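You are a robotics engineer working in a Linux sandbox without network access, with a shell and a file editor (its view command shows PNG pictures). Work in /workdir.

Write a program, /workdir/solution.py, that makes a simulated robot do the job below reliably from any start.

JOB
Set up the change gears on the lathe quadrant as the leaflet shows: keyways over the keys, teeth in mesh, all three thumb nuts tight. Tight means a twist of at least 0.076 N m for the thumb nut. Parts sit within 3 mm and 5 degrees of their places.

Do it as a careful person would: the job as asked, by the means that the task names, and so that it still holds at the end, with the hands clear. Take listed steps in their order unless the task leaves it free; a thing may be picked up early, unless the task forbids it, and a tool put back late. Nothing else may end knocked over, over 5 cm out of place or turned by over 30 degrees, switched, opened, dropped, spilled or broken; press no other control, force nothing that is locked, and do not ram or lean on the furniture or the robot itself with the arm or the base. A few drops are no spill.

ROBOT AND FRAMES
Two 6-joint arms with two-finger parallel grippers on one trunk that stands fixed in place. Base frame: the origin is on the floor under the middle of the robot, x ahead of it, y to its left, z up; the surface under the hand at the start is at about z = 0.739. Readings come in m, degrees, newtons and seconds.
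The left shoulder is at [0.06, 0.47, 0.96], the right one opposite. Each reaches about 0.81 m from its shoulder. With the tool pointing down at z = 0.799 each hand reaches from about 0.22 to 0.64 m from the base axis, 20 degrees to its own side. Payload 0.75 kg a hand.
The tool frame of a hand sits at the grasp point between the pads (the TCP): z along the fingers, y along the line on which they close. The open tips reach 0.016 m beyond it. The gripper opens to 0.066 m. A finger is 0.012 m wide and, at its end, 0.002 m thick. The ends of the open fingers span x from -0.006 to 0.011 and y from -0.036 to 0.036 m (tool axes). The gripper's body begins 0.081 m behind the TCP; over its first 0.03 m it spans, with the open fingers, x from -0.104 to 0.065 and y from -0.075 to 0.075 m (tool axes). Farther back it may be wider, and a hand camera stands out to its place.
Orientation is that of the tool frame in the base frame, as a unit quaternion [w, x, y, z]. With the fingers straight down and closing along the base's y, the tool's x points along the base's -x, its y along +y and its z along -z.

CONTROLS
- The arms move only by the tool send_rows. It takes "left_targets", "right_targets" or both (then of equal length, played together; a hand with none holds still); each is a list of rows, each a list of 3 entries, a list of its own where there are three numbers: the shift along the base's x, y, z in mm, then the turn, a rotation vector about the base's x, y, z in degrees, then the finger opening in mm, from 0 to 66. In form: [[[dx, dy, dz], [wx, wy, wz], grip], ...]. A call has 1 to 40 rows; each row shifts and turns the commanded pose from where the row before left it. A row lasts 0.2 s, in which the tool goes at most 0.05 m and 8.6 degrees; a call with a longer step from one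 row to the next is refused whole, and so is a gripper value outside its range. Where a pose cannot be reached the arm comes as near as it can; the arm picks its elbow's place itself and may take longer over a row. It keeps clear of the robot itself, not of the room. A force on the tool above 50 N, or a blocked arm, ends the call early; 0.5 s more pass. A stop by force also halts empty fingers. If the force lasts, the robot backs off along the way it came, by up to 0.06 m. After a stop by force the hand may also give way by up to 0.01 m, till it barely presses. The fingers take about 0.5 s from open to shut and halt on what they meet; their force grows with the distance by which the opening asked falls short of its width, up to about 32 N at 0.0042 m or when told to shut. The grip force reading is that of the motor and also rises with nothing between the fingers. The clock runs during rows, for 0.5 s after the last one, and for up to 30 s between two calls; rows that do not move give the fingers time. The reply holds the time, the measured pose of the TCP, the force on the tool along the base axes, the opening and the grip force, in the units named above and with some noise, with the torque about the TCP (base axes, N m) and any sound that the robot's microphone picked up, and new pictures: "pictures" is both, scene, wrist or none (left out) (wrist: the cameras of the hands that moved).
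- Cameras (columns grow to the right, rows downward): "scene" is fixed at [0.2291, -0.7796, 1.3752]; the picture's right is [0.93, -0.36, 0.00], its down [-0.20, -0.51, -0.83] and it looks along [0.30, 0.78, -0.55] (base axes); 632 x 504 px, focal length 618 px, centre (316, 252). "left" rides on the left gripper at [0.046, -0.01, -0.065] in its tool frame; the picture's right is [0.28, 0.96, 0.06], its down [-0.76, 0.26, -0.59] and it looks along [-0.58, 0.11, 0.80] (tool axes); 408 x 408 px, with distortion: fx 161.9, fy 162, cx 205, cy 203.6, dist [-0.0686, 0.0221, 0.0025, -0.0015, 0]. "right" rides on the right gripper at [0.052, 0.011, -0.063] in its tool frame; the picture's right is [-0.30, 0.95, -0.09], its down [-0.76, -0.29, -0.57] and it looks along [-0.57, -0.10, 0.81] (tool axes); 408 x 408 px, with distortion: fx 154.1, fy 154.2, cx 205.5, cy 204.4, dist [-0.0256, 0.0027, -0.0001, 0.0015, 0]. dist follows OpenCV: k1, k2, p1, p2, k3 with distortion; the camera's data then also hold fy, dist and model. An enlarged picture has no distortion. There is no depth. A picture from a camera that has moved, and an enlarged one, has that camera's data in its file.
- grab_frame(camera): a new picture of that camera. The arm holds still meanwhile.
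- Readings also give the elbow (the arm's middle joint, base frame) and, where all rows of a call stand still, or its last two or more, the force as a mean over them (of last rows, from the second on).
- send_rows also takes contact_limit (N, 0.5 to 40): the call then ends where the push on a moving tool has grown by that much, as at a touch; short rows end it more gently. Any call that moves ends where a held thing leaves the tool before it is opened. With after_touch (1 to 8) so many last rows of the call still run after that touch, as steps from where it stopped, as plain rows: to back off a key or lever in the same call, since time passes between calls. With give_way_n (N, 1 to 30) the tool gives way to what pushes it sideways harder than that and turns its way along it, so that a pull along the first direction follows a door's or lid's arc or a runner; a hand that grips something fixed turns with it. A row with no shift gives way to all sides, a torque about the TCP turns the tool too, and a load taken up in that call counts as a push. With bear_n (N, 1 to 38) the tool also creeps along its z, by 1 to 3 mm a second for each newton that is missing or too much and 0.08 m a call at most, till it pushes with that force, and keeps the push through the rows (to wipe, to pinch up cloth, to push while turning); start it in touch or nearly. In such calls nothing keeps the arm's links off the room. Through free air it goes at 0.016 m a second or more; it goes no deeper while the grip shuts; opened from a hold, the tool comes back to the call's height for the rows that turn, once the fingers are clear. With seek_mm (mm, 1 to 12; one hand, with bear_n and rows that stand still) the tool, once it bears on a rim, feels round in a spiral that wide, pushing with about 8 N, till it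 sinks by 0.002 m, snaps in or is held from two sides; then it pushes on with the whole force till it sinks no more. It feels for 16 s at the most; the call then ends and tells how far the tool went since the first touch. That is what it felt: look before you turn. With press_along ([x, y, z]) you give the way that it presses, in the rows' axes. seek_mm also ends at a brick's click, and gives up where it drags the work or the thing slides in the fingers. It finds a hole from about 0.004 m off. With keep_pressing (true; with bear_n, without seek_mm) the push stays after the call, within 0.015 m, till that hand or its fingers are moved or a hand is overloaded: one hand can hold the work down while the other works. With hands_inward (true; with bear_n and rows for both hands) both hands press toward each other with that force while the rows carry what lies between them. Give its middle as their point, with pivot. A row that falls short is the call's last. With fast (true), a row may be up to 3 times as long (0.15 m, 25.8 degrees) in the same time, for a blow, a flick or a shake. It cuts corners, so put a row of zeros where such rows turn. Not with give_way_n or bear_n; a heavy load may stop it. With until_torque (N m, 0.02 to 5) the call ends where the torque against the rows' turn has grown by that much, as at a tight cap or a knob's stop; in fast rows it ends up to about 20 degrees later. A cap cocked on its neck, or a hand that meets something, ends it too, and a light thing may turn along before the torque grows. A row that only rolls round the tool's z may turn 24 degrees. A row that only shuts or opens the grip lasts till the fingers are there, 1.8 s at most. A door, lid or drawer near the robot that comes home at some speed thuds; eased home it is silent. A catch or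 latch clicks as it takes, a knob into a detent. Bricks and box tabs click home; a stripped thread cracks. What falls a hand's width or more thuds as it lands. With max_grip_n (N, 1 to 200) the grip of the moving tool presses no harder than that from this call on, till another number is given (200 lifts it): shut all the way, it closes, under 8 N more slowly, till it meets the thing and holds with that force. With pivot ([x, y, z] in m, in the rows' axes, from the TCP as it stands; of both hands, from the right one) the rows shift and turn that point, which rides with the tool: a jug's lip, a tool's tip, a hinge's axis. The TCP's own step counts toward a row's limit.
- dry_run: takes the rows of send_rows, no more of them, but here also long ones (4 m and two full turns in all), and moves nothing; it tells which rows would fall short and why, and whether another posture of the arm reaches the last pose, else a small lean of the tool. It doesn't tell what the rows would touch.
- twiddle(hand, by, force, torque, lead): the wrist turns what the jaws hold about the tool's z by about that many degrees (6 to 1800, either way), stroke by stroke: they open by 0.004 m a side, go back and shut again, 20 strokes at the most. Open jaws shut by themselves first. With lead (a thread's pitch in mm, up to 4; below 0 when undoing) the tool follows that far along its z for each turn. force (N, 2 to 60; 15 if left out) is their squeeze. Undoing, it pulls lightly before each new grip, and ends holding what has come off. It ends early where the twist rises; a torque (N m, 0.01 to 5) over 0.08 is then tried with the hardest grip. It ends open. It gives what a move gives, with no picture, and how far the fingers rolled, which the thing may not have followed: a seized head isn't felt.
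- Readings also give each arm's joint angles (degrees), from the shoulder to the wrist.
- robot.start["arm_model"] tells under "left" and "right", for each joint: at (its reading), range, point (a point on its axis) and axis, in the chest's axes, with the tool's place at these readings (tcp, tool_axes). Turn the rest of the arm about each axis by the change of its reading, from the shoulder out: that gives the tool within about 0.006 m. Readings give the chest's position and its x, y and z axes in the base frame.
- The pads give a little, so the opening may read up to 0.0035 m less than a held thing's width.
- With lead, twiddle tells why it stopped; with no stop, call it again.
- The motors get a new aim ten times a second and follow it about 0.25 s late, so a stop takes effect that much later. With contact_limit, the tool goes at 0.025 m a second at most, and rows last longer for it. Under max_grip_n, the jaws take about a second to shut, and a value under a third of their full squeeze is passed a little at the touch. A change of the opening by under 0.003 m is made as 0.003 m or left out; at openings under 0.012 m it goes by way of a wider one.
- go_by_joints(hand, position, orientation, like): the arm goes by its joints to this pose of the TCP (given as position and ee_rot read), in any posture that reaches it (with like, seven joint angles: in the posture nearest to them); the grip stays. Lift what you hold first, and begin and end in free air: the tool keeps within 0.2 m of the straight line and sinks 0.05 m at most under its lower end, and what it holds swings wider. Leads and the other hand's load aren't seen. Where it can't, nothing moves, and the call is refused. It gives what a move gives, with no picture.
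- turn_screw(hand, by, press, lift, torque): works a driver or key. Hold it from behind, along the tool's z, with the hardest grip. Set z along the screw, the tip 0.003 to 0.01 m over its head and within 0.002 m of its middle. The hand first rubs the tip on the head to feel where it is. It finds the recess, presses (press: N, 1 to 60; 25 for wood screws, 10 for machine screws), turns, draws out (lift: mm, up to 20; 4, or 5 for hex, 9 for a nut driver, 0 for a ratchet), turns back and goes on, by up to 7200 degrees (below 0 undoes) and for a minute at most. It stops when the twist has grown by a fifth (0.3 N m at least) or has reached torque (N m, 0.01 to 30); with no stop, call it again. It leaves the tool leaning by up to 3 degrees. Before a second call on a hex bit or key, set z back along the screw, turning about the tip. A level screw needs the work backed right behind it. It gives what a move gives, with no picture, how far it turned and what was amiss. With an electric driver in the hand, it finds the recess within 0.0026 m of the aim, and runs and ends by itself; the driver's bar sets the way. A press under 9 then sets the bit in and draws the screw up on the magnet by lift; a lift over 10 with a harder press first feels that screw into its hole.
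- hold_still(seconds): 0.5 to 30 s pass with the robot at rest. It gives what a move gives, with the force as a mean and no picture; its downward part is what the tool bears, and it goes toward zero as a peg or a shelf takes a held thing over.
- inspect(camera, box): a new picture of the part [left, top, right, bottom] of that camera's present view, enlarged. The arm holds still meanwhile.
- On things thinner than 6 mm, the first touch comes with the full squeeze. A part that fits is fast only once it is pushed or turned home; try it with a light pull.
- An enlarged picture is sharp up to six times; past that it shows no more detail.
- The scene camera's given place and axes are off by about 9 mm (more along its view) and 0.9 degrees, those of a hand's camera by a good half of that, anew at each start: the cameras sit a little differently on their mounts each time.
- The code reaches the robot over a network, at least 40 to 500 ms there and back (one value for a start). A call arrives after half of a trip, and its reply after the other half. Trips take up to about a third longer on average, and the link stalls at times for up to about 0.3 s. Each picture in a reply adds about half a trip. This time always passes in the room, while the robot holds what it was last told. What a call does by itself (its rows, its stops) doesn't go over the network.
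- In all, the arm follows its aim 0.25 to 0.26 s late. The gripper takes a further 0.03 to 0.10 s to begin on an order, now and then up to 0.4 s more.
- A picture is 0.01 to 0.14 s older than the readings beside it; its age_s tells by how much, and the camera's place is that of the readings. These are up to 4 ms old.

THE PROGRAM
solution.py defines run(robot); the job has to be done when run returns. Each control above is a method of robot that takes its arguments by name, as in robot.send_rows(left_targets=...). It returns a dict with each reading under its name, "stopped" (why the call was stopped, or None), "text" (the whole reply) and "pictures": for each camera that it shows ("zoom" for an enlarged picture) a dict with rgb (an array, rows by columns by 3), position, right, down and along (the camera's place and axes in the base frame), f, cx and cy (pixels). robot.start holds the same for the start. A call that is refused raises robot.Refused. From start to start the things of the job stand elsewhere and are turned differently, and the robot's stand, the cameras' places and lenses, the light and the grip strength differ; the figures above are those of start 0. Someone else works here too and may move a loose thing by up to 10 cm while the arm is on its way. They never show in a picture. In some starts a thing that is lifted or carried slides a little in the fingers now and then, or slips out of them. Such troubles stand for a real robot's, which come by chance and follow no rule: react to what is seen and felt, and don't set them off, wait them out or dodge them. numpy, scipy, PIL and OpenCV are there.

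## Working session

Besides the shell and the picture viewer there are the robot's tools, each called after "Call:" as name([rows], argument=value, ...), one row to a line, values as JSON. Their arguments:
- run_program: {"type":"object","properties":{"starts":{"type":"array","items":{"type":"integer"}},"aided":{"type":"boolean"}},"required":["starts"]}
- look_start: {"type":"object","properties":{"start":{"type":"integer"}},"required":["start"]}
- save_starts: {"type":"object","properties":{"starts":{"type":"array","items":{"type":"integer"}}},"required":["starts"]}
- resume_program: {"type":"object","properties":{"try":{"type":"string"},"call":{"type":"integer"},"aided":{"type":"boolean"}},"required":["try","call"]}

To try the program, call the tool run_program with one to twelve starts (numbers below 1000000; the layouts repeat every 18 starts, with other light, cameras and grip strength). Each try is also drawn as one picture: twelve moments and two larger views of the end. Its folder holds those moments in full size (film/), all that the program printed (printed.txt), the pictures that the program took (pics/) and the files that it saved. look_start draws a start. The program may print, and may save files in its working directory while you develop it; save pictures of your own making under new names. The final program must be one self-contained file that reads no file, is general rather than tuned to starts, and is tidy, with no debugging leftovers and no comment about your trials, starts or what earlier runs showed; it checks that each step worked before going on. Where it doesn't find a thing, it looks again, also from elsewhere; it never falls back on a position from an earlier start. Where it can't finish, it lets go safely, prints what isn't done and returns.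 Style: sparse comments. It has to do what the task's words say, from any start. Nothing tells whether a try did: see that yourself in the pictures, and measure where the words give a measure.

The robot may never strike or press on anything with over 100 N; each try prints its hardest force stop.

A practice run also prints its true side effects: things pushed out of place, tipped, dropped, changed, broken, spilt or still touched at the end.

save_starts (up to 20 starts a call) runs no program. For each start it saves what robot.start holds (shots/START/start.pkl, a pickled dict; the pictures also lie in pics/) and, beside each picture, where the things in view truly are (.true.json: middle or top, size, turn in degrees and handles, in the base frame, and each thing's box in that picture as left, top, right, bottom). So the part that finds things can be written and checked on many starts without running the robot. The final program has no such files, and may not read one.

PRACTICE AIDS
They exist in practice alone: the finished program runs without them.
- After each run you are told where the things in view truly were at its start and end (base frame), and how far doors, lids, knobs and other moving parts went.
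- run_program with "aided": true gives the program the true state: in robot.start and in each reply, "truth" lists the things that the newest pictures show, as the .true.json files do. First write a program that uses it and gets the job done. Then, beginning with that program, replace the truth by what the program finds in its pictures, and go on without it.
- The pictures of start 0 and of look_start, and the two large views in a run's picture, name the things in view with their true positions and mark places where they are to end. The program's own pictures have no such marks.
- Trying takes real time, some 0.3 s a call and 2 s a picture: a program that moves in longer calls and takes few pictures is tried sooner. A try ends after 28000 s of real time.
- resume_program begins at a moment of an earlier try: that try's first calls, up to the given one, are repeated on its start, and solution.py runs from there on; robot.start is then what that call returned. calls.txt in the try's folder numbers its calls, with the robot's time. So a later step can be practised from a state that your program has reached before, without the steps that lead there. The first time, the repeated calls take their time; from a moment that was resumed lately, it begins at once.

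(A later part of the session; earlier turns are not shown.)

Call:
run_program(starts=[26,27,29,36,37,38,39,40,41,45,48,52], aided=true)

```text
start 26: the program ran to its end; ended at 6449 s after 4040 calls; force stops 0; side effects: none; picture: runs/045_start26/film.png
truly, at the start (base frame, m): lathe quadrant middle [0.483, -0.041, 0.776], turned -78.0 degrees; keyed bush middle [0.363, 0.357, 0.762], turned 71.0 degrees; keyed bush middle [0.415, 0.15, 0.762], turned 173.0 degrees; keyed bush middle [0.44, 0.23, 0.774], turned 163.0 degrees; small steel gear middle [0.609, -0.284, 0.774], turned 51.0 degrees; large iron gear middle [0.58, -0.375, 0.774], turned 103.0 degrees; small brass gear middle [0.603, 0.345, 0.774], turned 136.0 degrees; large fibre gear middle [0.608, 0.25, 0.774], turned 87.0 degrees; gear spacer middle [0.53, 0.294, 0.774], turned 155.0 degrees; gear spacer middle [0.522, -0.306, 0.774], turned 162.0 degrees; thumb nut middle [0.465, -0.221, 0.769], turned 18.0 degrees; thumb nut middle [0.371, -0.178, 0.757], turned 9.0 degrees; thumb nut middle [0.592, -0.117, 0.757], turned -176.0 degrees; gear parts board middle [0.539, 0.294, 0.761], turned -87.0 degrees; gear parts board middle [0.531, -0.309, 0.761], turned -108.0 degrees
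truly, at the end (base frame, m): lathe quadrant middle [0.444, -0.058, 0.776], turned -64.0 degrees; keyed bush middle [0.44, -0.07, 0.781], turned -109.0 degrees; keyed bush middle [0.407, 0.013, 0.781], turned -145.0 degrees; keyed bush middle [0.442, -0.021, 0.781], turned -5.0 degrees; small steel gear middle [0.407, 0.013, 0.777], turned -144.0 degrees; large iron gear middle [0.442, -0.021, 0.777], turned -5.0 degrees; small brass gear middle [0.442, -0.021, 0.788], turned -8.0 degrees; large fibre gear middle [0.441, -0.07, 0.788], turned -112.0 degrees; gear spacer middle [0.407, 0.013, 0.788], turned -148.0 degrees; gear spacer middle [0.44, -0.07, 0.777], turned -110.0 degrees; thumb nut middle [0.442, -0.021, 0.801], turned -133.0 degrees; thumb nut middle [0.407, 0.013, 0.801], turned -149.0 degrees; thumb nut middle [0.44, -0.07, 0.801], turned -16.0 degrees; gear parts board middle [0.531, -0.309, 0.761], turned -108.0 degrees; gear parts board middle [0.539, 0.294, 0.761], turned -87.0 degrees; gear leaflet middle [0.801, 0.015, 0.883], turned -90.0 degrees
truly, parts that move: brown postal box left side turns from 90 (shut) to 0 (open) degrees: 0 at the start, 0 to 0 on the way, 0 at the end; brown postal box left back ear turns from 90 (shut) to 0 (open) degrees: 0 at the start, 0 to 0 on the way, 0 at the end; brown postal box left lid wing turns from 90 (shut) to 0 (open) degrees: 0 at the start, 0 to 0 on the way, 0 at the end; brown postal box left front ear turns from 90 (shut) to 0 (open) degrees: 0 at the start, 0 to 0 on the way, 0 at the end

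start 27: the program ran to its end; ended at 2722 s after 1819 calls; force stops 0; side effects: gears nut b is still touched; gears ring c is still touched; picture: runs/045_start27/film.png
truly, at the start (base frame, m): lathe quadrant middle [0.544, -0.04, 0.771], turned -125.0 degrees; keyed bush middle [0.416, 0.061, 0.759], turned -94.0 degrees; keyed bush middle [0.454, 0.34, 0.77], turned -6.0 degrees; keyed bush middle [0.454, 0.217, 0.77], turned 36.0 degrees; small steel gear middle [0.613, 0.299, 0.772], turned 176.0 degrees; large iron gear middle [0.643, -0.366, 0.772], turned -34.0 degrees; small brass gear middle [0.633, -0.27, 0.772], turned 170.0 degrees; large fibre gear middle [0.605, 0.203, 0.772], turned -148.0 degrees; gear spacer middle [0.532, 0.257, 0.772], turned 176.0 degrees; gear spacer middle [0.562, -0.326, 0.772], turned -174.0 degrees; thumb nut middle [0.463, -0.26, 0.766], turned 99.0 degrees; thumb nut middle [0.323, -0.114, 0.754], turned -132.0 degrees; thumb nut middle [0.516, -0.208, 0.754], turned 14.0 degrees; gear parts board middle [0.571, -0.325, 0.759], turned -84.0 degrees
truly, at the end (base frame, m): lathe quadrant middle [0.262, -0.041, 0.771], turned -123.0 degrees; keyed bush middle [0.29, -0.022, 0.776], turned -123.0 degrees; keyed bush middle [0.252, -0.044, 0.776], turned -118.0 degrees; keyed bush middle [0.3, 0.02, 0.776], turned -124.0 degrees; small steel gear middle [0.3, 0.021, 0.772], turned -124.0 degrees; large iron gear middle [0.29, -0.023, 0.772], turned -122.0 degrees; small brass gear middle [0.29, -0.022, 0.782], turned -120.0 degrees; large fibre gear middle [0.251, -0.044, 0.782], turned -118.0 degrees; gear spacer middle [0.251, -0.044, 0.772], turned -118.0 degrees; thumb nut middle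 [0.252, -0.044, 0.794], turned 47.0 degrees; thumb nut middle [0.299, 0.021, 0.794], turned 133.0 degrees; thumb nut middle [0.29, -0.022, 0.794], turned 108.0 degrees; gear parts board middle [0.542, 0.256, 0.759], turned -94.0 degrees; gear parts board middle [0.571, -0.325, 0.759], turned -84.0 degrees
truly, parts that move: brown postal box left front ear turns from 90 (shut) to 0 (open) degrees: 0 at the start, 0 to 0 on the way, 0 at the end; brown postal box left side turns from 90 (shut) to 0 (open) degrees: 0 at the start, 0 to 0 on the way, 0 at the end

start 29: the program ran to its end; ended at 2013 s after 1193 calls; force stops 0; side effects: none; picture: runs/045_start29/film.png
truly, at the start (base frame, m): lathe quadrant middle [0.511, -0.021, 0.771], turned -60.0 degrees; keyed bush middle [0.464, 0.314, 0.769], turned -109.0 degrees; keyed bush middle [0.4, 0.159, 0.758], turned -30.0 degrees; keyed bush middle [0.454, 0.262, 0.769], turned -64.0 degrees; small steel gear middle [0.64, -0.231, 0.769], turned -151.0 degrees; large iron gear middle [0.596, 0.225, 0.769], turned -170.0 degrees; small brass gear middle [0.621, 0.315, 0.769], turned -170.0 degrees; large fibre gear middle [0.66, -0.322, 0.769], turned -94.0 degrees; gear spacer middle [0.537, 0.29, 0.769], turned 165.0 degrees; gear spacer middle [0.578, -0.293, 0.769], turned -167.0 degrees; thumb nut middle [0.511, -0.257, 0.764], turned -63.0 degrees; thumb nut middle [0.499, -0.4, 0.764], turned 36.0 degrees; thumb nut middle [0.425, -0.305, 0.753], turned 40.0 degrees; gear parts board middle [0.586, -0.291, 0.756], turned -77.0 degrees; gear parts board middle [0.546, 0.287, 0.756], turned -105.0 degrees
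truly, at the end (base frame, m): lathe quadrant middle [0.511, -0.024, 0.771], turned -59.0 degrees; keyed bush middle [0.509, -0.036, 0.776], turned -63.0 degrees; keyed bush middle [0.47, 0.044, 0.776], turned -62.0 degrees; keyed bush middle [0.507, 0.013, 0.776], turned -59.0 degrees; small steel gear middle [0.469, 0.043, 0.772], turned -62.0 degrees; large iron gear middle [0.506, 0.013, 0.772], turned -58.0 degrees; small brass gear middle [0.506, 0.013, 0.783], turned -58.0 degrees; large fibre gear middle [0.509, -0.036, 0.783], turned -63.0 degrees; gear spacer middle [0.47, 0.044, 0.783], turned -63.0 degrees; thumb nut middle [0.507, 0.013, 0.796], turned -127.0 degrees; thumb nut middle [0.509, -0.036, 0.796], turned -15.0 degrees; thumb nut middle [0.469, 0.044, 0.796], turned -9.0 degrees; gear parts board middle [0.546, 0.287, 0.756], turned -106.0 degrees; brown postal box left side middle [0.356, -0.756, 0.747], turned to 0.0 degrees (shut 90.0, open 0.0); gear parts board middle [0.586, -0.291, 0.756], turned -77.0 degrees; brown postal box left back ear middle [0.446, -0.754, 0.747], turned to 0.0 degrees (shut 90.0, open 0.0)
truly, parts that move: brown postal box left back ear turns from 90 (shut) to 0 (open) degrees: 0 at the start, 0 to 0 on the way, 0 at the end; brown postal box left lid wing turns from 90 (shut) to 0 (open) degrees: 0 at the start, 0 to 0 on the way, 0 at the end; brown postal box left side turns from 90 (shut) to 0 (open) degrees: 0 at the start, 0 to 0 on the way, 0 at the end

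start 36: the program ran to its end; ended at 1531 s after 1063 calls; force stops 1, the hardest at 50 N; side effects: none; picture: runs/045_start36/film.png
truly, at the start (base frame, m): lathe quadrant middle [0.55, 0.023, 0.765], turned -81.0 degrees; keyed bush middle [0.62, 0.425, 0.763], turned -94.0 degrees; keyed bush middle [0.436, 0.304, 0.763], turned 60.0 degrees; keyed bush middle [0.465, 0.25, 0.763], turned 175.0 degrees; small steel gear middle [0.619, -0.295, 0.764], turned -100.0 degrees; large iron gear middle [0.626, -0.396, 0.764], turned 123.0 degrees; small brass gear middle [0.617, 0.378, 0.764], turned -93.0 degrees; large fibre gear middle [0.617, 0.278, 0.764], turned -58.0 degrees; gear spacer middle [0.537, 0.328, 0.764], turned 180.0 degrees; gear spacer middle [0.542, -0.351, 0.764], turned -176.0 degrees; thumb nut middle [0.462, -0.278, 0.758], turned -136.0 degrees; thumb nut middle [0.627, -0.218, 0.746], turned -31.0 degrees; thumb nut middle [0.471, -0.201, 0.746], turned -59.0 degrees; gear parts board middle [0.547, 0.328, 0.751], turned -90.0 degrees; gear parts board middle [0.552, -0.35, 0.751], turned -86.0 degrees
truly, at the end (base frame, m): lathe quadrant middle [0.293, -0.037, 0.765], turned -81.0 degrees; keyed bush middle [0.287, -0.047, 0.77], turned -85.0 degrees; keyed bush middle [0.302, 0.0, 0.77], turned -80.0 degrees; keyed bush middle [0.278, 0.043, 0.77], turned -81.0 degrees; small steel gear middle [0.278, 0.042, 0.766], turned -82.0 degrees; large iron gear middle [0.302, -0.001, 0.766], turned -81.0 degrees; small brass gear middle [0.303, 0.0, 0.777], turned -81.0 degrees; large fibre gear middle [0.287, -0.047, 0.777], turned -85.0 degrees; gear spacer middle [0.278, 0.043, 0.777], turned -82.0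 degrees; thumb nut middle [0.462, -0.278, 0.758], turned -136.0 degrees; thumb nut middle [0.627, -0.218, 0.746], turned -31.0 degrees; thumb nut middle [0.471, -0.201, 0.746], turned -59.0 degrees; gear parts board middle [0.552, -0.35, 0.751], turned -86.0 degrees; gear parts board middle [0.547, 0.328, 0.751], turned -90.0 degrees; gear leaflet middle [0.833, -0.003, 0.871], turned -87.0 degrees
truly, parts that move: brown postal box left lid wing turns from 90 (shut) to 0 (open) degrees: 0 at the start, 0 to 0 on the way, 0 at the end

start 37: the program ran to its end; ended at 1742 s after 1104 calls; force stops 0; side effects: none; picture: runs/045_start37/film.png
truly, at the start (base frame, m): lathe quadrant middle [0.535, -0.033, 0.759], turned -76.0 degrees; keyed bush middle [0.578, 0.344, 0.758], turned -147.0 degrees; keyed bush middle [0.455, 0.106, 0.746], turned 177.0 degrees; keyed bush middle [0.473, 0.192, 0.758], turned -134.0 degrees; small steel gear middle [0.577, -0.318, 0.759], turned -33.0 degrees; large iron gear middle [0.614, 0.188, 0.759], turned -27.0 degrees; small brass gear middle [0.628, 0.29, 0.759], turned 41.0 degrees; large fibre gear middle [0.581, -0.421, 0.759], turned 127.0 degrees; gear spacer middle [0.539, 0.25, 0.759], turned 172.0 degrees; gear spacer middle [0.496, -0.373, 0.759], turned -178.0 degrees; thumb nut middle [0.402, -0.321, 0.753], turned -91.0 degrees; thumb nut middle [0.51, -0.48, 0.753], turned -50.0 degrees; thumb nut middle [0.388, -0.415, 0.753], turned -46.0 degrees; gear parts board middle [0.507, -0.373, 0.746], turned -88.0 degrees; gear parts board middle [0.549, 0.249, 0.746], turned -98.0 degrees
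truly, at the end (base frame, m): lathe quadrant middle [0.538, -0.032, 0.759], turned -77.0 degrees; keyed bush middle [0.52, 0.043, 0.764], turned -77.0 degrees; keyed bush middle [0.545, 0.003, 0.764], turned -77.0 degrees; small steel gear middle [0.52, 0.042, 0.76], turned -78.0 degrees; large iron gear middle [0.545, 0.003, 0.76], turned -77.0 degrees; small brass gear middle [0.545, 0.003, 0.77], turned -77.0 degrees; large fibre gear middle [0.533, -0.042, 0.77], turned -82.0 degrees; gear spacer middle [0.532, -0.042, 0.76], turned -80.0 degrees; gear spacer middle [0.52, 0.043, 0.77], turned -78.0 degrees; thumb nut middle [0.52, 0.043, 0.783], turned -159.0 degrees; thumb nut middle [0.533, -0.042, 0.783], turned -103.0 degrees; thumb nut middle [0.545, 0.003, 0.783], turned -108.0 degrees; gear parts board middle [0.507, -0.373, 0.746], turned -88.0 degrees; gear parts board middle [0.548, 0.249, 0.746], turned -98.0 degrees; brown postal box left side middle [0.259, -0.765, 0.735], turned to 0.0 degrees (shut 90.0, open 0.0); brown postal box left back ear middle [0.349, -0.771, 0.735], turned to 0.0 degrees (shut 90.0, open 0.0)
truly, parts that move: brown postal box left lid wing turns from 90 (shut) to 0 (open) degrees: 0 at the start, 0 to 0 on the way, 0 at the end; brown postal box left side turns from 90 (shut) to 0 (open) degrees: 0 at the start, 0 to 0 on the way, 0 at the end; brown postal box left back ear turns from 90 (shut) to 0 (open) degrees: 0 at the start, 0 to 0 on the way, 0 at the end

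start 38: the program ran to its end; ended at 2188 s after 1285 calls; force stops 0; side effects: none; picture: runs/045_start38/film.png
truly, at the start (base frame, m): lathe quadrant middle [0.555, 0.04, 0.764], turned -82.0 degrees; keyed bush middle [0.48, 0.451, 0.762], turned -2.0 degrees; keyed bush middle [0.608, 0.499, 0.751], turned -20.0 degrees; keyed bush middle [0.444, 0.3, 0.762], turned -52.0 degrees; small steel gear middle [0.615, 0.409, 0.762], turned 41.0 degrees; large iron gear middle [0.649, -0.223, 0.762], turned -72.0 degrees; small brass gear middle [0.624, -0.133, 0.762], turned -156.0 degrees; large fibre gear middle [0.606, 0.317, 0.762], turned -90.0 degrees; gear spacer middle [0.537, 0.37, 0.762], turned 175.0 degrees; gear spacer middle [0.565, -0.198, 0.762], turned -164.0 degrees; thumb nut middle [0.468, -0.148, 0.757], turned -142.0 degrees; thumb nut middle [0.635, -0.343, 0.746], turned -58.0 degrees; thumb nut middle [0.503, -0.286, 0.757], turned -172.0 degrees; gear parts board middle [0.574, -0.195, 0.75], turned -74.0 degrees; gear parts board middle [0.546, 0.369, 0.75], turned -95.0 degrees
truly, at the end (base frame, m): lathe quadrant middle [0.555, 0.04, 0.764], turned -82.0 degrees; keyed bush middle [0.565, 0.075, 0.77], turned -82.0 degrees; keyed bush middle [0.542, 0.119, 0.77], turned -82.0 degrees; small steel gear middle [0.542, 0.119, 0.766], turned -83.0 degrees; large iron gear middle [0.565, 0.075, 0.766], turned -82.0 degrees; small brass gear middle [0.565, 0.075, 0.777], turned -83.0 degrees; large fibre gear middle [0.549, 0.029, 0.777], turned -84.0 degrees; gear spacer middle [0.542, 0.119, 0.777], turned -82.0 degrees; gear spacer middle [0.548, 0.029, 0.766], turned -83.0 degrees; thumb nut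 middle [0.542, 0.119, 0.79], turned 165.0 degrees; thumb nut middle [0.549, 0.03, 0.79], turned -62.0 degrees; thumb nut middle [0.565, 0.076, 0.79], turned -167.0 degrees; brown postal box left front ear middle [0.278, -0.661, 0.74], turned to 0.0 degrees (shut 90.0, open 0.0); brown postal box left side middle [0.37, -0.658, 0.74], turned to 0.0 degrees (shut 90.0, open 0.0); gear parts board middle [0.546, 0.369, 0.75], turned -95.0 degrees; brown postal box left back ear middle [0.459, -0.656, 0.74], turned to 0.0 degrees (shut 90.0, open 0.0)
truly, parts that move: brown postal box left side turns from 90 (shut) to 0 (open) degrees: 0 at the start, 0 to 0 on the way, 0 at the end; brown postal box left back ear turns from 90 (shut) to 0 (open) degrees: 0 at the start, 0 to 0 on the way, 0 at the end; brown postal box left lid wing turns from 90 (shut) to 0 (open) degrees: 0 at the start, 0 to 0 on the way, 0 at the end; brown postal box left front ear turns from 90 (shut) to 0 (open) degrees: 0 at the start, 0 to 0 on the way, 0 at the end

start 39: the program ran to its end; ended at 2983 s after 2210 calls; force stops 0; side effects: none; picture: runs/045_start39/film.png
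truly, at the start (base frame, m): lathe quadrant middle [0.511, -0.031, 0.774], turned -91.0 degrees; keyed bush middle [0.458, 0.154, 0.773], turned -144.0 degrees; keyed bush middle [0.606, 0.355, 0.773], turned -15.0 degrees; keyed bush middle [0.425, 0.206, 0.773], turned -87.0 degrees; small steel gear middle [0.622, -0.291, 0.774], turned -6.0 degrees; large iron gear middle [0.578, 0.221, 0.774], turned 92.0 degrees; small brass gear middle [0.568, 0.324, 0.774], turned 37.0 degrees; large fibre gear middle [0.629, -0.394, 0.774], turned -50.0 degrees; gear spacer middle [0.491, 0.265, 0.774], turned -175.0 degrees; gear spacer middle [0.543, -0.348, 0.774], turned -176.0 degrees; thumb nut middle [0.484, -0.281, 0.768], turned -150.0 degrees; thumb nut middle [0.542, -0.428, 0.768], turned -150.0 degrees; thumb nut middle [0.394, -0.429, 0.761], turned -88.0 degrees; gear parts board middle [0.501, 0.266, 0.761], turned -85.0 degrees; gear parts board middle [0.554, -0.347, 0.761], turned -86.0 degrees
truly, at the end (base frame, m): 
truly, parts that move: brown postal box left lid wing turns from 90 (shut) to 0 (open) degrees: 0 at the start, 0 to 0 on the way, 0 at the end

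start 40: the program ran to its end; ended at 3117 s after 1697 calls; force stops 1, the hardest at 50 N; side effects: gears nut b is still touched; gears ring c is still touched; picture: runs/045_start40/film.png
truly, at the start (base frame, m): lathe quadrant middle [0.544, 0.021, 0.77], turned -95.0 degrees; keyed bush middle [0.649, 0.345, 0.771], turned 80.0 degrees; keyed bush middle [0.35, 0.302, 0.758], turned 118.0 degrees; keyed bush middle [0.42, 0.223, 0.771], turned 90.0 degrees; small steel gear middle [0.585, 0.323, 0.773], turned 142.0 degrees; large iron gear middle [0.58, 0.22, 0.773], turned 133.0 degrees; small brass gear middle [0.659, -0.288, 0.773], turned -11.0 degrees; large fibre gear middle [0.638, -0.389, 0.773], turned 95.0 degrees; gear spacer middle [0.5, 0.275, 0.773], turned 177.0 degrees; gear spacer middle [0.568, -0.322, 0.773], turned 168.0 degrees; thumb nut middle [0.492, -0.239, 0.766], turned -176.0 degrees; thumb nut middle [0.407, -0.113, 0.754], turned -8.0 degrees; thumb nut middle [0.461, -0.281, 0.766], turned -22.0 degrees; gear parts board middle [0.51, 0.275, 0.76], turned -93.0 degrees
truly, at the end (base frame, m): lathe quadrant middle [0.262, -0.033, 0.77], turned -147.0 degrees; keyed bush middle [0.251, -0.031, 0.775], turned -149.0 degrees; keyed bush middle [0.294, -0.027, 0.775], turned -147.0 degrees; keyed bush middle [0.32, 0.007, 0.775], turned -147.0 degrees; small steel gear middle [0.32, 0.007, 0.772], turned -148.0 degrees; large iron gear middle [0.294, -0.027, 0.772], turned -147.0 degrees; small brass gear middle [0.294, -0.027, 0.781], turned -147.0 degrees; large fibre gear middle [0.251, -0.031, 0.781], turned -150.0 degrees; gear spacer middle [0.251, -0.031, 0.772], turned -149.0 degrees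; gear spacer middle [0.32, 0.007, 0.781], turned -146.0 degrees; thumb nut middle [0.294, -0.027, 0.793], turned 102.0 degrees; thumb nut middle [0.32, 0.007, 0.793], turned -109.0 degrees; thumb nut middle [0.251, -0.031, 0.793], turned 54.0 degrees; gear parts board middle [0.51, 0.275, 0.76], turned -93.0 degrees; gear parts board middle [0.577, -0.324, 0.76], turned -102.0 degrees
truly, parts that move: brown postal box left side turns from 90 (shut) to 0 (open) degrees: 0 at the start, 0 to 0 on the way, 0 at the end; brown postal box left lid wing turns from 90 (shut) to 0 (open) degrees: 0 at the start, 0 to 0 on the way, 0 at the end; brown postal box left front ear turns from 90 (shut) to 0 (open) degrees: 0 at the start, 0 to 0 on the way, 0 at the end

start 41: the program ran to its end; ended at 1977 s after 1279 calls; force stops 1, the hardest at 50 N; side effects: none; picture: runs/045_start41/film.png
truly, at the start (base frame, m): lathe quadrant middle [0.548, -0.043, 0.771], turned -96.0 degrees; keyed bush middle [0.585, 0.347, 0.77], turned -35.0 degrees; keyed bush middle [0.59, 0.14, 0.77], turned 55.0 degrees; keyed bush middle [0.481, 0.193, 0.77], turned 117.0 degrees; small steel gear middle [0.612, -0.305, 0.772], turned -123.0 degrees; large iron gear middle [0.645, 0.186, 0.772], turned -128.0 degrees; small brass gear middle [0.668, 0.286, 0.772], turned -170.0 degrees; large fibre gear middle [0.604, -0.408, 0.772], turned -10.0 degrees; gear spacer middle [0.576, 0.254, 0.772], turned 167.0 degrees; gear spacer middle [0.525, -0.35, 0.772], turned 149.0 degrees; thumb nut middle [0.437, -0.293, 0.766], turned 115.0 degrees; thumb nut middle [0.397, -0.382, 0.766], turned -142.0 degrees; thumb nut middle [0.44, -0.154, 0.753],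 turned 99.0 degrees; gear parts board middle [0.536, -0.351, 0.759], turned -94.0 degrees; gear parts board middle [0.586, 0.252, 0.759], turned -103.0 degrees
truly, at the end (base frame, m): lathe quadrant middle [0.548, -0.046, 0.771], turned -95.0 degrees; keyed bush middle [0.539, -0.054, 0.776], turned -97.0 degrees; keyed bush middle [0.564, -0.014, 0.776], turned -95.0 degrees; keyed bush middle [0.552, 0.031, 0.776], turned -93.0 degrees; small steel gear middle [0.552, 0.031, 0.773], turned -94.0 degrees; large iron gear middle [0.564, -0.014, 0.773], turned -95.0 degrees; small brass gear middle [0.565, -0.015, 0.783], turned -96.0 degrees; large fibre gear middle [0.539, -0.054, 0.783], turned -98.0 degrees; gear spacer middle [0.552, 0.031, 0.783], turned -92.0 degrees; gear spacer middle [0.539, -0.055, 0.773], turned -97.0 degrees; thumb nut middle [0.564, -0.015, 0.796], turned 1.0 degrees; thumb nut middle [0.539, -0.054, 0.796], turned 82.0 degrees; thumb nut middle [0.552, 0.031, 0.796], turned -78.0 degrees; gear parts board middle [0.535, -0.351, 0.759], turned -94.0 degrees; brown postal box left side middle [0.285, -0.787, 0.748], turned to 0.0 degrees (shut 90.0, open 0.0); gear parts board middle [0.586, 0.252, 0.759], turned -103.0 degrees
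truly, parts that move: brown postal box left back ear turns from 90 (shut) to 0 (open) degrees: 0 at the start, 0 to 0 on the way, 0 at the end; brown postal box left side turns from 90 (shut) to 0 (open) degrees: 0 at the start, 0 to 0 on the way, 0 at the end

start 45: the program ran to its end; ended at 2212 s after 1274 calls; force stops 0; side effects: none; picture: runs/045_start45/film.png
truly, at the start (base frame, m): lathe quadrant middle [0.544, -0.04, 0.771], turned -125.0 degrees; keyed bush middle [0.416, 0.061, 0.759], turned -94.0 degrees; keyed bush middle [0.454, 0.34, 0.77], turned -6.0 degrees; keyed bush middle [0.454, 0.217, 0.77], turned 36.0 degrees; small steel gear middle [0.612, 0.299, 0.772], turned 176.0 degrees; large iron gear middle [0.644, -0.366, 0.772], turned -33.0 degrees; small brass gear middle [0.633, -0.27, 0.772], turned 170.0 degrees; large fibre gear middle [0.605, 0.203, 0.772], turned -148.0 degrees; gear spacer middle [0.532, 0.257, 0.772], turned 176.0 degrees; gear spacer middle [0.562, -0.326, 0.772], turned -174.0 degrees; thumb nut middle [0.463, -0.26, 0.766], turned 99.0 degrees; thumb nut middle [0.323, -0.114, 0.754], turned -132.0 degrees; thumb nut middle [0.516, -0.208, 0.754], turned 14.0 degrees; gear parts board middle [0.541, 0.256, 0.759], turned -94.0 degrees; gear parts board middle [0.571, -0.325, 0.759], turned -84.0 degrees
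truly, at the end (base frame, m): lathe quadrant middle [0.548, -0.04, 0.771], turned -125.0 degrees; keyed bush middle [0.576, -0.022, 0.776], turned -125.0 degrees; keyed bush middle [0.537, -0.042, 0.776], turned -129.0 degrees; keyed bush middle [0.588, 0.02, 0.776], turned -128.0 degrees; small steel gear middle [0.588, 0.02, 0.772], turned -127.0 degrees; large iron gear middle [0.576, -0.023, 0.772], turned -125.0 degrees; small brass gear middle [0.576, -0.022, 0.782], turned -124.0 degrees; large fibre gear middle [0.537, -0.042, 0.782], turned -129.0 degrees; gear spacer middle [0.537, -0.042, 0.772], turned -128.0 degrees; gear spacer middle [0.588, 0.02, 0.782], turned -128.0 degrees; thumb nut middle [0.537, -0.042, 0.794], turned 38.0 degrees; thumb nut middle [0.588, 0.02, 0.794], turned 10.0 degrees; thumb nut middle [0.576, -0.022, 0.794], turned -81.0 degrees; gear parts board middle [0.542, 0.256, 0.759], turned -94.0 degrees; gear parts board middle [0.571, -0.325, 0.759], turned -84.0 degrees; brown postal box left front ear middle [0.234, -0.775, 0.749], turned to 0.0 degrees (shut 90.0, open 0.0)
truly, parts that move: brown postal box left side turns from 90 (shut) to 0 (open) degrees: 0 at the start, 0 to 0 on the way, 0 at the end; brown postal box left back ear turns from 90 (shut) to 0 (open) degrees: 0 at the start, 0 to 0 on the way, 0 at the end; brown postal box left front ear turns from 90 (shut) to 0 (open) degrees: 0 at the start, 0 to 0 on the way, 0 at the end

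start 48: the program ran to its end; ended at 5009 s after 4017 calls; force stops 0; side effects: none; picture: runs/045_start48/film.png
truly, at the start (base frame, m): lathe quadrant middle [0.56, -0.066, 0.757], turned -82.0 degrees; keyed bush middle [0.47, 0.257, 0.756], turned 134.0 degrees; keyed bush middle [0.438, 0.045, 0.743], turned -23.0 degrees; keyed bush middle [0.42, 0.189, 0.756], turned 12.0 degrees; small steel gear middle [0.673, -0.343, 0.757], turned 151.0 degrees; large iron gear middle [0.675, -0.446, 0.757], turned -39.0 degrees; small brass gear middle [0.607, 0.263, 0.757], turned 58.0 degrees; large fibre gear middle [0.586, 0.161, 0.757], turned -71.0 degrees; gear spacer middle [0.515, 0.228, 0.757], turned -68.0 degrees; gear spacer middle [0.591, -0.396, 0.757], turned 56.0 degrees; thumb nut middle [0.51, -0.346, 0.751], turned -157.0 degrees; thumb nut middle [0.44, -0.177, 0.738], turned -153.0 degrees; thumb nut middle [0.432, -0.348, 0.743], turned -91.0 degrees; gear parts board middle [0.602, -0.396, 0.743], turned -89.0 degrees; gear parts board middle [0.526, 0.226, 0.743], turned -101.0 degrees
truly, at the end (base frame, m): lathe quadrant middle [0.286, -0.023, 0.757], turned -81.0 degrees; keyed bush middle [0.279, -0.033, 0.763], turned -59.0 degrees; keyed bush middle [0.295, 0.013, 0.762], turned -109.0 degrees; keyed bush middle [0.272, 0.057, 0.762], turned -45.0 degrees; small steel gear middle [0.272, 0.056, 0.758], turned -45.0 degrees; large iron gear middle [0.295, 0.013, 0.758], turned -109.0 degrees; small brass gear middle [0.295, 0.013, 0.769], turned -111.0 degrees; large fibre gear middle [0.279, -0.033, 0.77], turned -61.0 degrees; gear spacer middle [0.279, -0.033, 0.759], turned -60.0 degrees; gear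 spacer middle [0.272, 0.057, 0.769], turned -47.0 degrees; thumb nut middle [0.295, 0.013, 0.783], turned 153.0 degrees; thumb nut middle [0.272, 0.057, 0.783], turned 112.0 degrees; thumb nut middle [0.413, -0.207, 0.744], turned 80.0 degrees; gear parts board middle [0.345, -0.196, 0.768], turned 174.0 degrees; gear parts board middle [0.525, 0.226, 0.743], turned -101.0 degrees
truly, parts that move: brown postal box left side turns from 90 (shut) to 0 (open) degrees: 0 at the start, 0 to 0 on the way, 0 at the end; brown postal box left lid wing turns from 90 (shut) to 0 (open) degrees: 0 at the start, 0 to 0 on the way, 0 at the end; brown postal box left back ear turns from 90 (shut) to 0 (open) degrees: 0 at the start, 0 to 0 on the way, 0 at the end

start 52: the program ran to its end; ended at 2039 s after 1283 calls; force stops 0; side effects: none; picture: runs/045_start52/film.png
truly, at the start (base frame, m): lathe quadrant middle [0.491, 0.024, 0.773], turned -103.0 degrees; keyed bush middle [0.352, 0.272, 0.759], turned -31.0 degrees; keyed bush middle [0.637, 0.156, 0.759], turned -58.0 degrees; keyed bush middle [0.418, 0.278, 0.772], turned -25.0 degrees; small steel gear middle [0.586, 0.395, 0.773], turned -156.0 degrees; large iron gear middle [0.594, 0.293, 0.773], turned -53.0 degrees; small brass gear middle [0.622, -0.161, 0.773], turned 162.0 degrees; large fibre gear middle [0.638, -0.263, 0.773], turned 11.0 degrees; gear spacer middle [0.508, 0.337, 0.773], turned -175.0 degrees; gear spacer middle [0.548, -0.225, 0.773], turned -171.0 degrees; thumb nut middle [0.447, -0.185, 0.767], turned -42.0 degrees; thumb nut middle [0.428, -0.229, 0.767], turned -136.0 degrees; thumb nut middle [0.612, -0.36, 0.755], turned 7.0 degrees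; gear parts board middle [0.558, -0.224, 0.76], turned -81.0 degrees; gear parts board middle [0.518, 0.338, 0.76], turned -85.0 degrees
truly, at the end (base frame, m): lathe quadrant middle [0.492, 0.024, 0.773], turned -101.0 degrees; keyed bush middle [0.506, 0.101, 0.778], turned -103.0 degrees; keyed bush middle [0.483, 0.017, 0.778], turned -104.0 degrees; keyed bush middle [0.513, 0.054, 0.778], turned -100.0 degrees; small steel gear middle [0.506, 0.101, 0.774], turned -104.0 degrees; large iron gear middle [0.513, 0.054, 0.774], turned -100.0 degrees; small brass gear middle [0.513, 0.053, 0.784], turned -101.0 degrees; large fibre gear middle [0.483, 0.017, 0.784], turned -104.0 degrees; gear spacer middle [0.506, 0.101, 0.784], turned -103.0 degrees; gear spacer middle [0.482, 0.017, 0.774], turned -104.0 degrees; thumb nut middle [0.506, 0.101, 0.798], turned 129.0 degrees; thumb nut middle [0.513, 0.054, 0.798], turned 154.0 degrees; thumb nut middle [0.483, 0.017, 0.798], turned -41.0 degrees; gear parts board middle [0.518, 0.338, 0.76], turned -85.0 degrees; brown postal box left front ear middle [0.278, -0.711, 0.749], turned to 0.0 degrees (shut 90.0, open 0.0); brown postal box left side middle [0.37, -0.703, 0.749], turned to 0.0 degrees (shut 90.0, open 0.0)
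truly, parts that move: brown postal box left front ear turns from 90 (shut) to 0 (open) degrees: 0 at the start, 0 to 0 on the way, 0 at the end; brown postal box left side turns from 90 (shut) to 0 (open) degrees: 0 at the start, 0 to 0 on the way, 0 at the end; brown postal box left back ear turns from 90 (shut) to 0 (open) degrees: 0 at the start, 0 to 0 on the way, 0 at the end; brown postal box left lid wing turns from 90 (shut) to 0 (open) degrees: 0 at the start, 0 to 0 on the way, 0 at the end
```

```bash
cd /workdir && ls && tmp/s 045
```

```text
__pycache__
b.sh
dev
f.sh
pics
r.sh
runs
shots
solution.py
src
start0
tmp
== 045_start26
1253 [15 put_back   ] the quadrant does not come along
1446 [15 put_back   ] the quadrant does not come along
1643 [15 put_back   ] the quadrant does not come along
1828 [15 put_back   ] the quadrant does not come along
2024 [15 put_back   ] the quadrant does not come along
2216 [15 put_back   ] the quadrant does not come along
2401 [15 put_back   ] the quadrant does not come along
2591 [15 put_back   ] the quadrant does not come along
2779 [15 put_back   ] the quadrant does not come along
2970 [15 put_back   ] the quadrant does not come along
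3078 [15 put_back   ] the fingers missed the wall of the boss
3268 [15 put_back   ] the quadrant does not come along
3452 [15 put_back   ] the quadrant does not come along
3640 [15 put_back   ] the quadrant does not come along
3831 [15 put_back   ] the quadrant does not come along
4040 [15 put_back   ] the quadrant does not come along
    raise Failure(trouble)
<run_path>.Failure: the quadrant does not come along
4040 time 15988.15
== 045_start27
165 [1 draw_near   ] stopped in row 8 (right hand): the held thing left the tool; the commanded pose 
195 [1 draw_near   ] stopped in row 8 (right hand): the held thing left the tool; the commanded pose 
226 [1 draw_near   ] stopped in row 8 (right hand): the held thing left the tool; the commanded pose 
263 [1 draw_near   ] stopped in row 8 (right hand): the held thing left the tool; the commanded pose 
299 [1 draw_near   ] stopped in row 8 (right hand): the held thing left the tool; the commanded pose 
377 [3 mount bush A 16.4] stopped in row 6 (left hand): the held thing left the tool; the commanded pose i
1420 [15 put_back   ] the fingers met something
1453 [15 put_back   ] the fingers met something
1485 [15 put_back   ] the fingers met something
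1519 [15 put_back   ] the fingers met something
1552 [15 put_back   ] the fingers met something
1583 [15 put_back   ] the fingers met something
1614 [15 put_back   ] the fingers met something
1648 [15 put_back   ] the fingers met something
1679 [15 put_back   ] the fingers met something
1706 [15 put_back   ] the fingers met something
1736 [15 put_back   ] the fingers met something
1760 [15 put_back   ] the fingers missed the spacer
1789 [15 put_back   ] the fingers met something
1817 [15 put_back   ] the fingers met something
1817 time 3916.92
== 045_start29
1193 DONE
1193 time 2875.04
== 045_start36
176 [1 draw_near   ] stopped in row 8 (right hand): the held thing left the tool; the commanded pose 
737 [12 mount thumb nut A] the thumb nut is out of reach
747 [12 mount thumb nut A] the thumb nut is out of reach
757 [12 mount thumb nut A] the thumb nut is out of reach
767 [12 mount thumb nut A] the thumb nut is out of reach
792 [12 mount thumb nut A] the thumb nut is out of reach
817 [12 mount thumb nut A] the thumb nut is out of reach
842 [12 mount thumb nut A] the thumb nut is out of reach
867 [12 mount thumb nut A] the thumb nut is out of reach
892 [12 mount thumb nut A] the thumb nut is out of reach
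917 [12 mount thumb nut A] the thumb nut is out of reach
942 [12 mount thumb nut A] the thumb nut is out of reach
967 [12 mount thumb nut A] the thumb nut is out of reach
991 [12 mount thumb nut A] the thumb nut is out of reach
1015 [12 mount thumb nut A] the thumb nut is out of reach
1039 [12 mount thumb nut A] the thumb nut is out of reach
1063 [12 mount thumb nut A] the thumb nut is out of reach
    raise Failure(trouble)
<run_path>.Failure: the thumb nut is out of reach
1063 time 1619.61
== 045_start37
1104 DONE
1104 time 2475.26
== 045_start38
105 [1 draw_near   ] stopped in row 6 (right hand): the held thing left the tool; the commanded pose 
744 [12 mount thumb nut A] the thumb nut has moved
1285 DONE
1285 time 3460.09
== 045_start39
1179 [13 mount thumb nut B] the thumb nut does not go home on stud B
1411 [13 mount thumb nut B] the thumb nut is not seen between the fingers
1412 [13 mount thumb nut B] stopped in row 1 (right hand): the held thing left the tool; the commanded pose 
1472 [13 mount thumb nut B] the thumb nut is not where it was
1543 [13 mount thumb nut B] the thumb nut is not where it was
1615 [13 mount thumb nut B] the thumb nut is not where it was
1688 [13 mount thumb nut B] the thumb nut is not where it was
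1760 [13 mount thumb nut B] the thumb nut is not where it was
1831 [13 mount thumb nut B] the thumb nut is not where it was
1903 [13 mount thumb nut B] the thumb nut is not where it was
1974 [13 mount thumb nut B] the thumb nut is not where it was
2045 [13 mount thumb nut B] the thumb nut is not where it was
2085 [13 mount thumb nut B] the thumb nut is not where it was
2126 [13 mount thumb nut B] the thumb nut is not where it was
2168 [13 mount thumb nut B] the thumb nut is not where it was
2210 [13 mount thumb nut B] the thumb nut is not where it was
    raise Failure(trouble)
<run_path>.Failure: the thumb nut is not where it was
2210 time 3179.84
== 045_start40
839 [12 mount thumb nut A] the fingers missed the nut on stud A
871 [12 mount thumb nut A] the nut is not seen on stud A
1227 [15 put_back   ] the fingers met something
1252 [15 put_back   ] the quadrant is not where it was
1282 [15 put_back   ] the quadrant is not where it was
1314 [15 put_back   ] the quadrant is not where it was
1344 [15 put_back   ] the quadrant is not where it was
1378 [15 put_back   ] the quadrant is not where it was
1405 [15 put_back   ] stopped in row 6 (right hand): the force on the tool passed its limit at 50 N (t
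1438 [15 put_back   ] the fingers met something
1469 [15 put_back   ] the fingers met something
1502 [15 put_back   ] the fingers met something
1533 [15 put_back   ] the quadrant is not where it was
1565 [15 put_back   ] the quadrant is not where it was
1605 [15 put_back   ] the fingers met something
1637 [15 put_back   ] the fingers met something
1663 [15 put_back   ] the quadrant is not where it was
1697 [15 put_back   ] the quadrant is not where it was
    raise Failure(trouble)
<run_path>.Failure: the quadrant is not where it was
1697 time 4849.76
== 045_start41
903 [13 mount thumb nut B] the thumb nut has moved
1279 DONE
1279 time 2935.34
== 045_start45
668 [9 mount brass gear B] stopped in row 8 (right hand): the held thing left the tool; the commanded pose 
1274 DONE
1274 time 3005.30
== 045_start48
2510 [6 mount iron gear B] the iron gear has moved
3109 [12 mount thumb nut A] the thumb nut does not go over stud A
3483 [14 mount thumb nut C] the thumb nut has moved
3567 [14 mount thumb nut C] the thumb nut is out of reach
3650 [14 mount thumb nut C] the thumb nut is not where it was
3697 [14 mount thumb nut C] the thumb nut is not where it was
3727 [14 mount thumb nut C] the thumb nut is not where it was
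    raise Failure(f"no {kind.name} can be found")
<run_path>.Failure: no thumb nut can be found
4017 time 6540.75
== 045_start52
400 [7 mount steel gear A] stopped in row 8 (left hand): the held thing left the tool; the commanded pose i
602 [9 mount brass gear B] the brass gear has moved
1283 DONE
1283 time 2991.78
```

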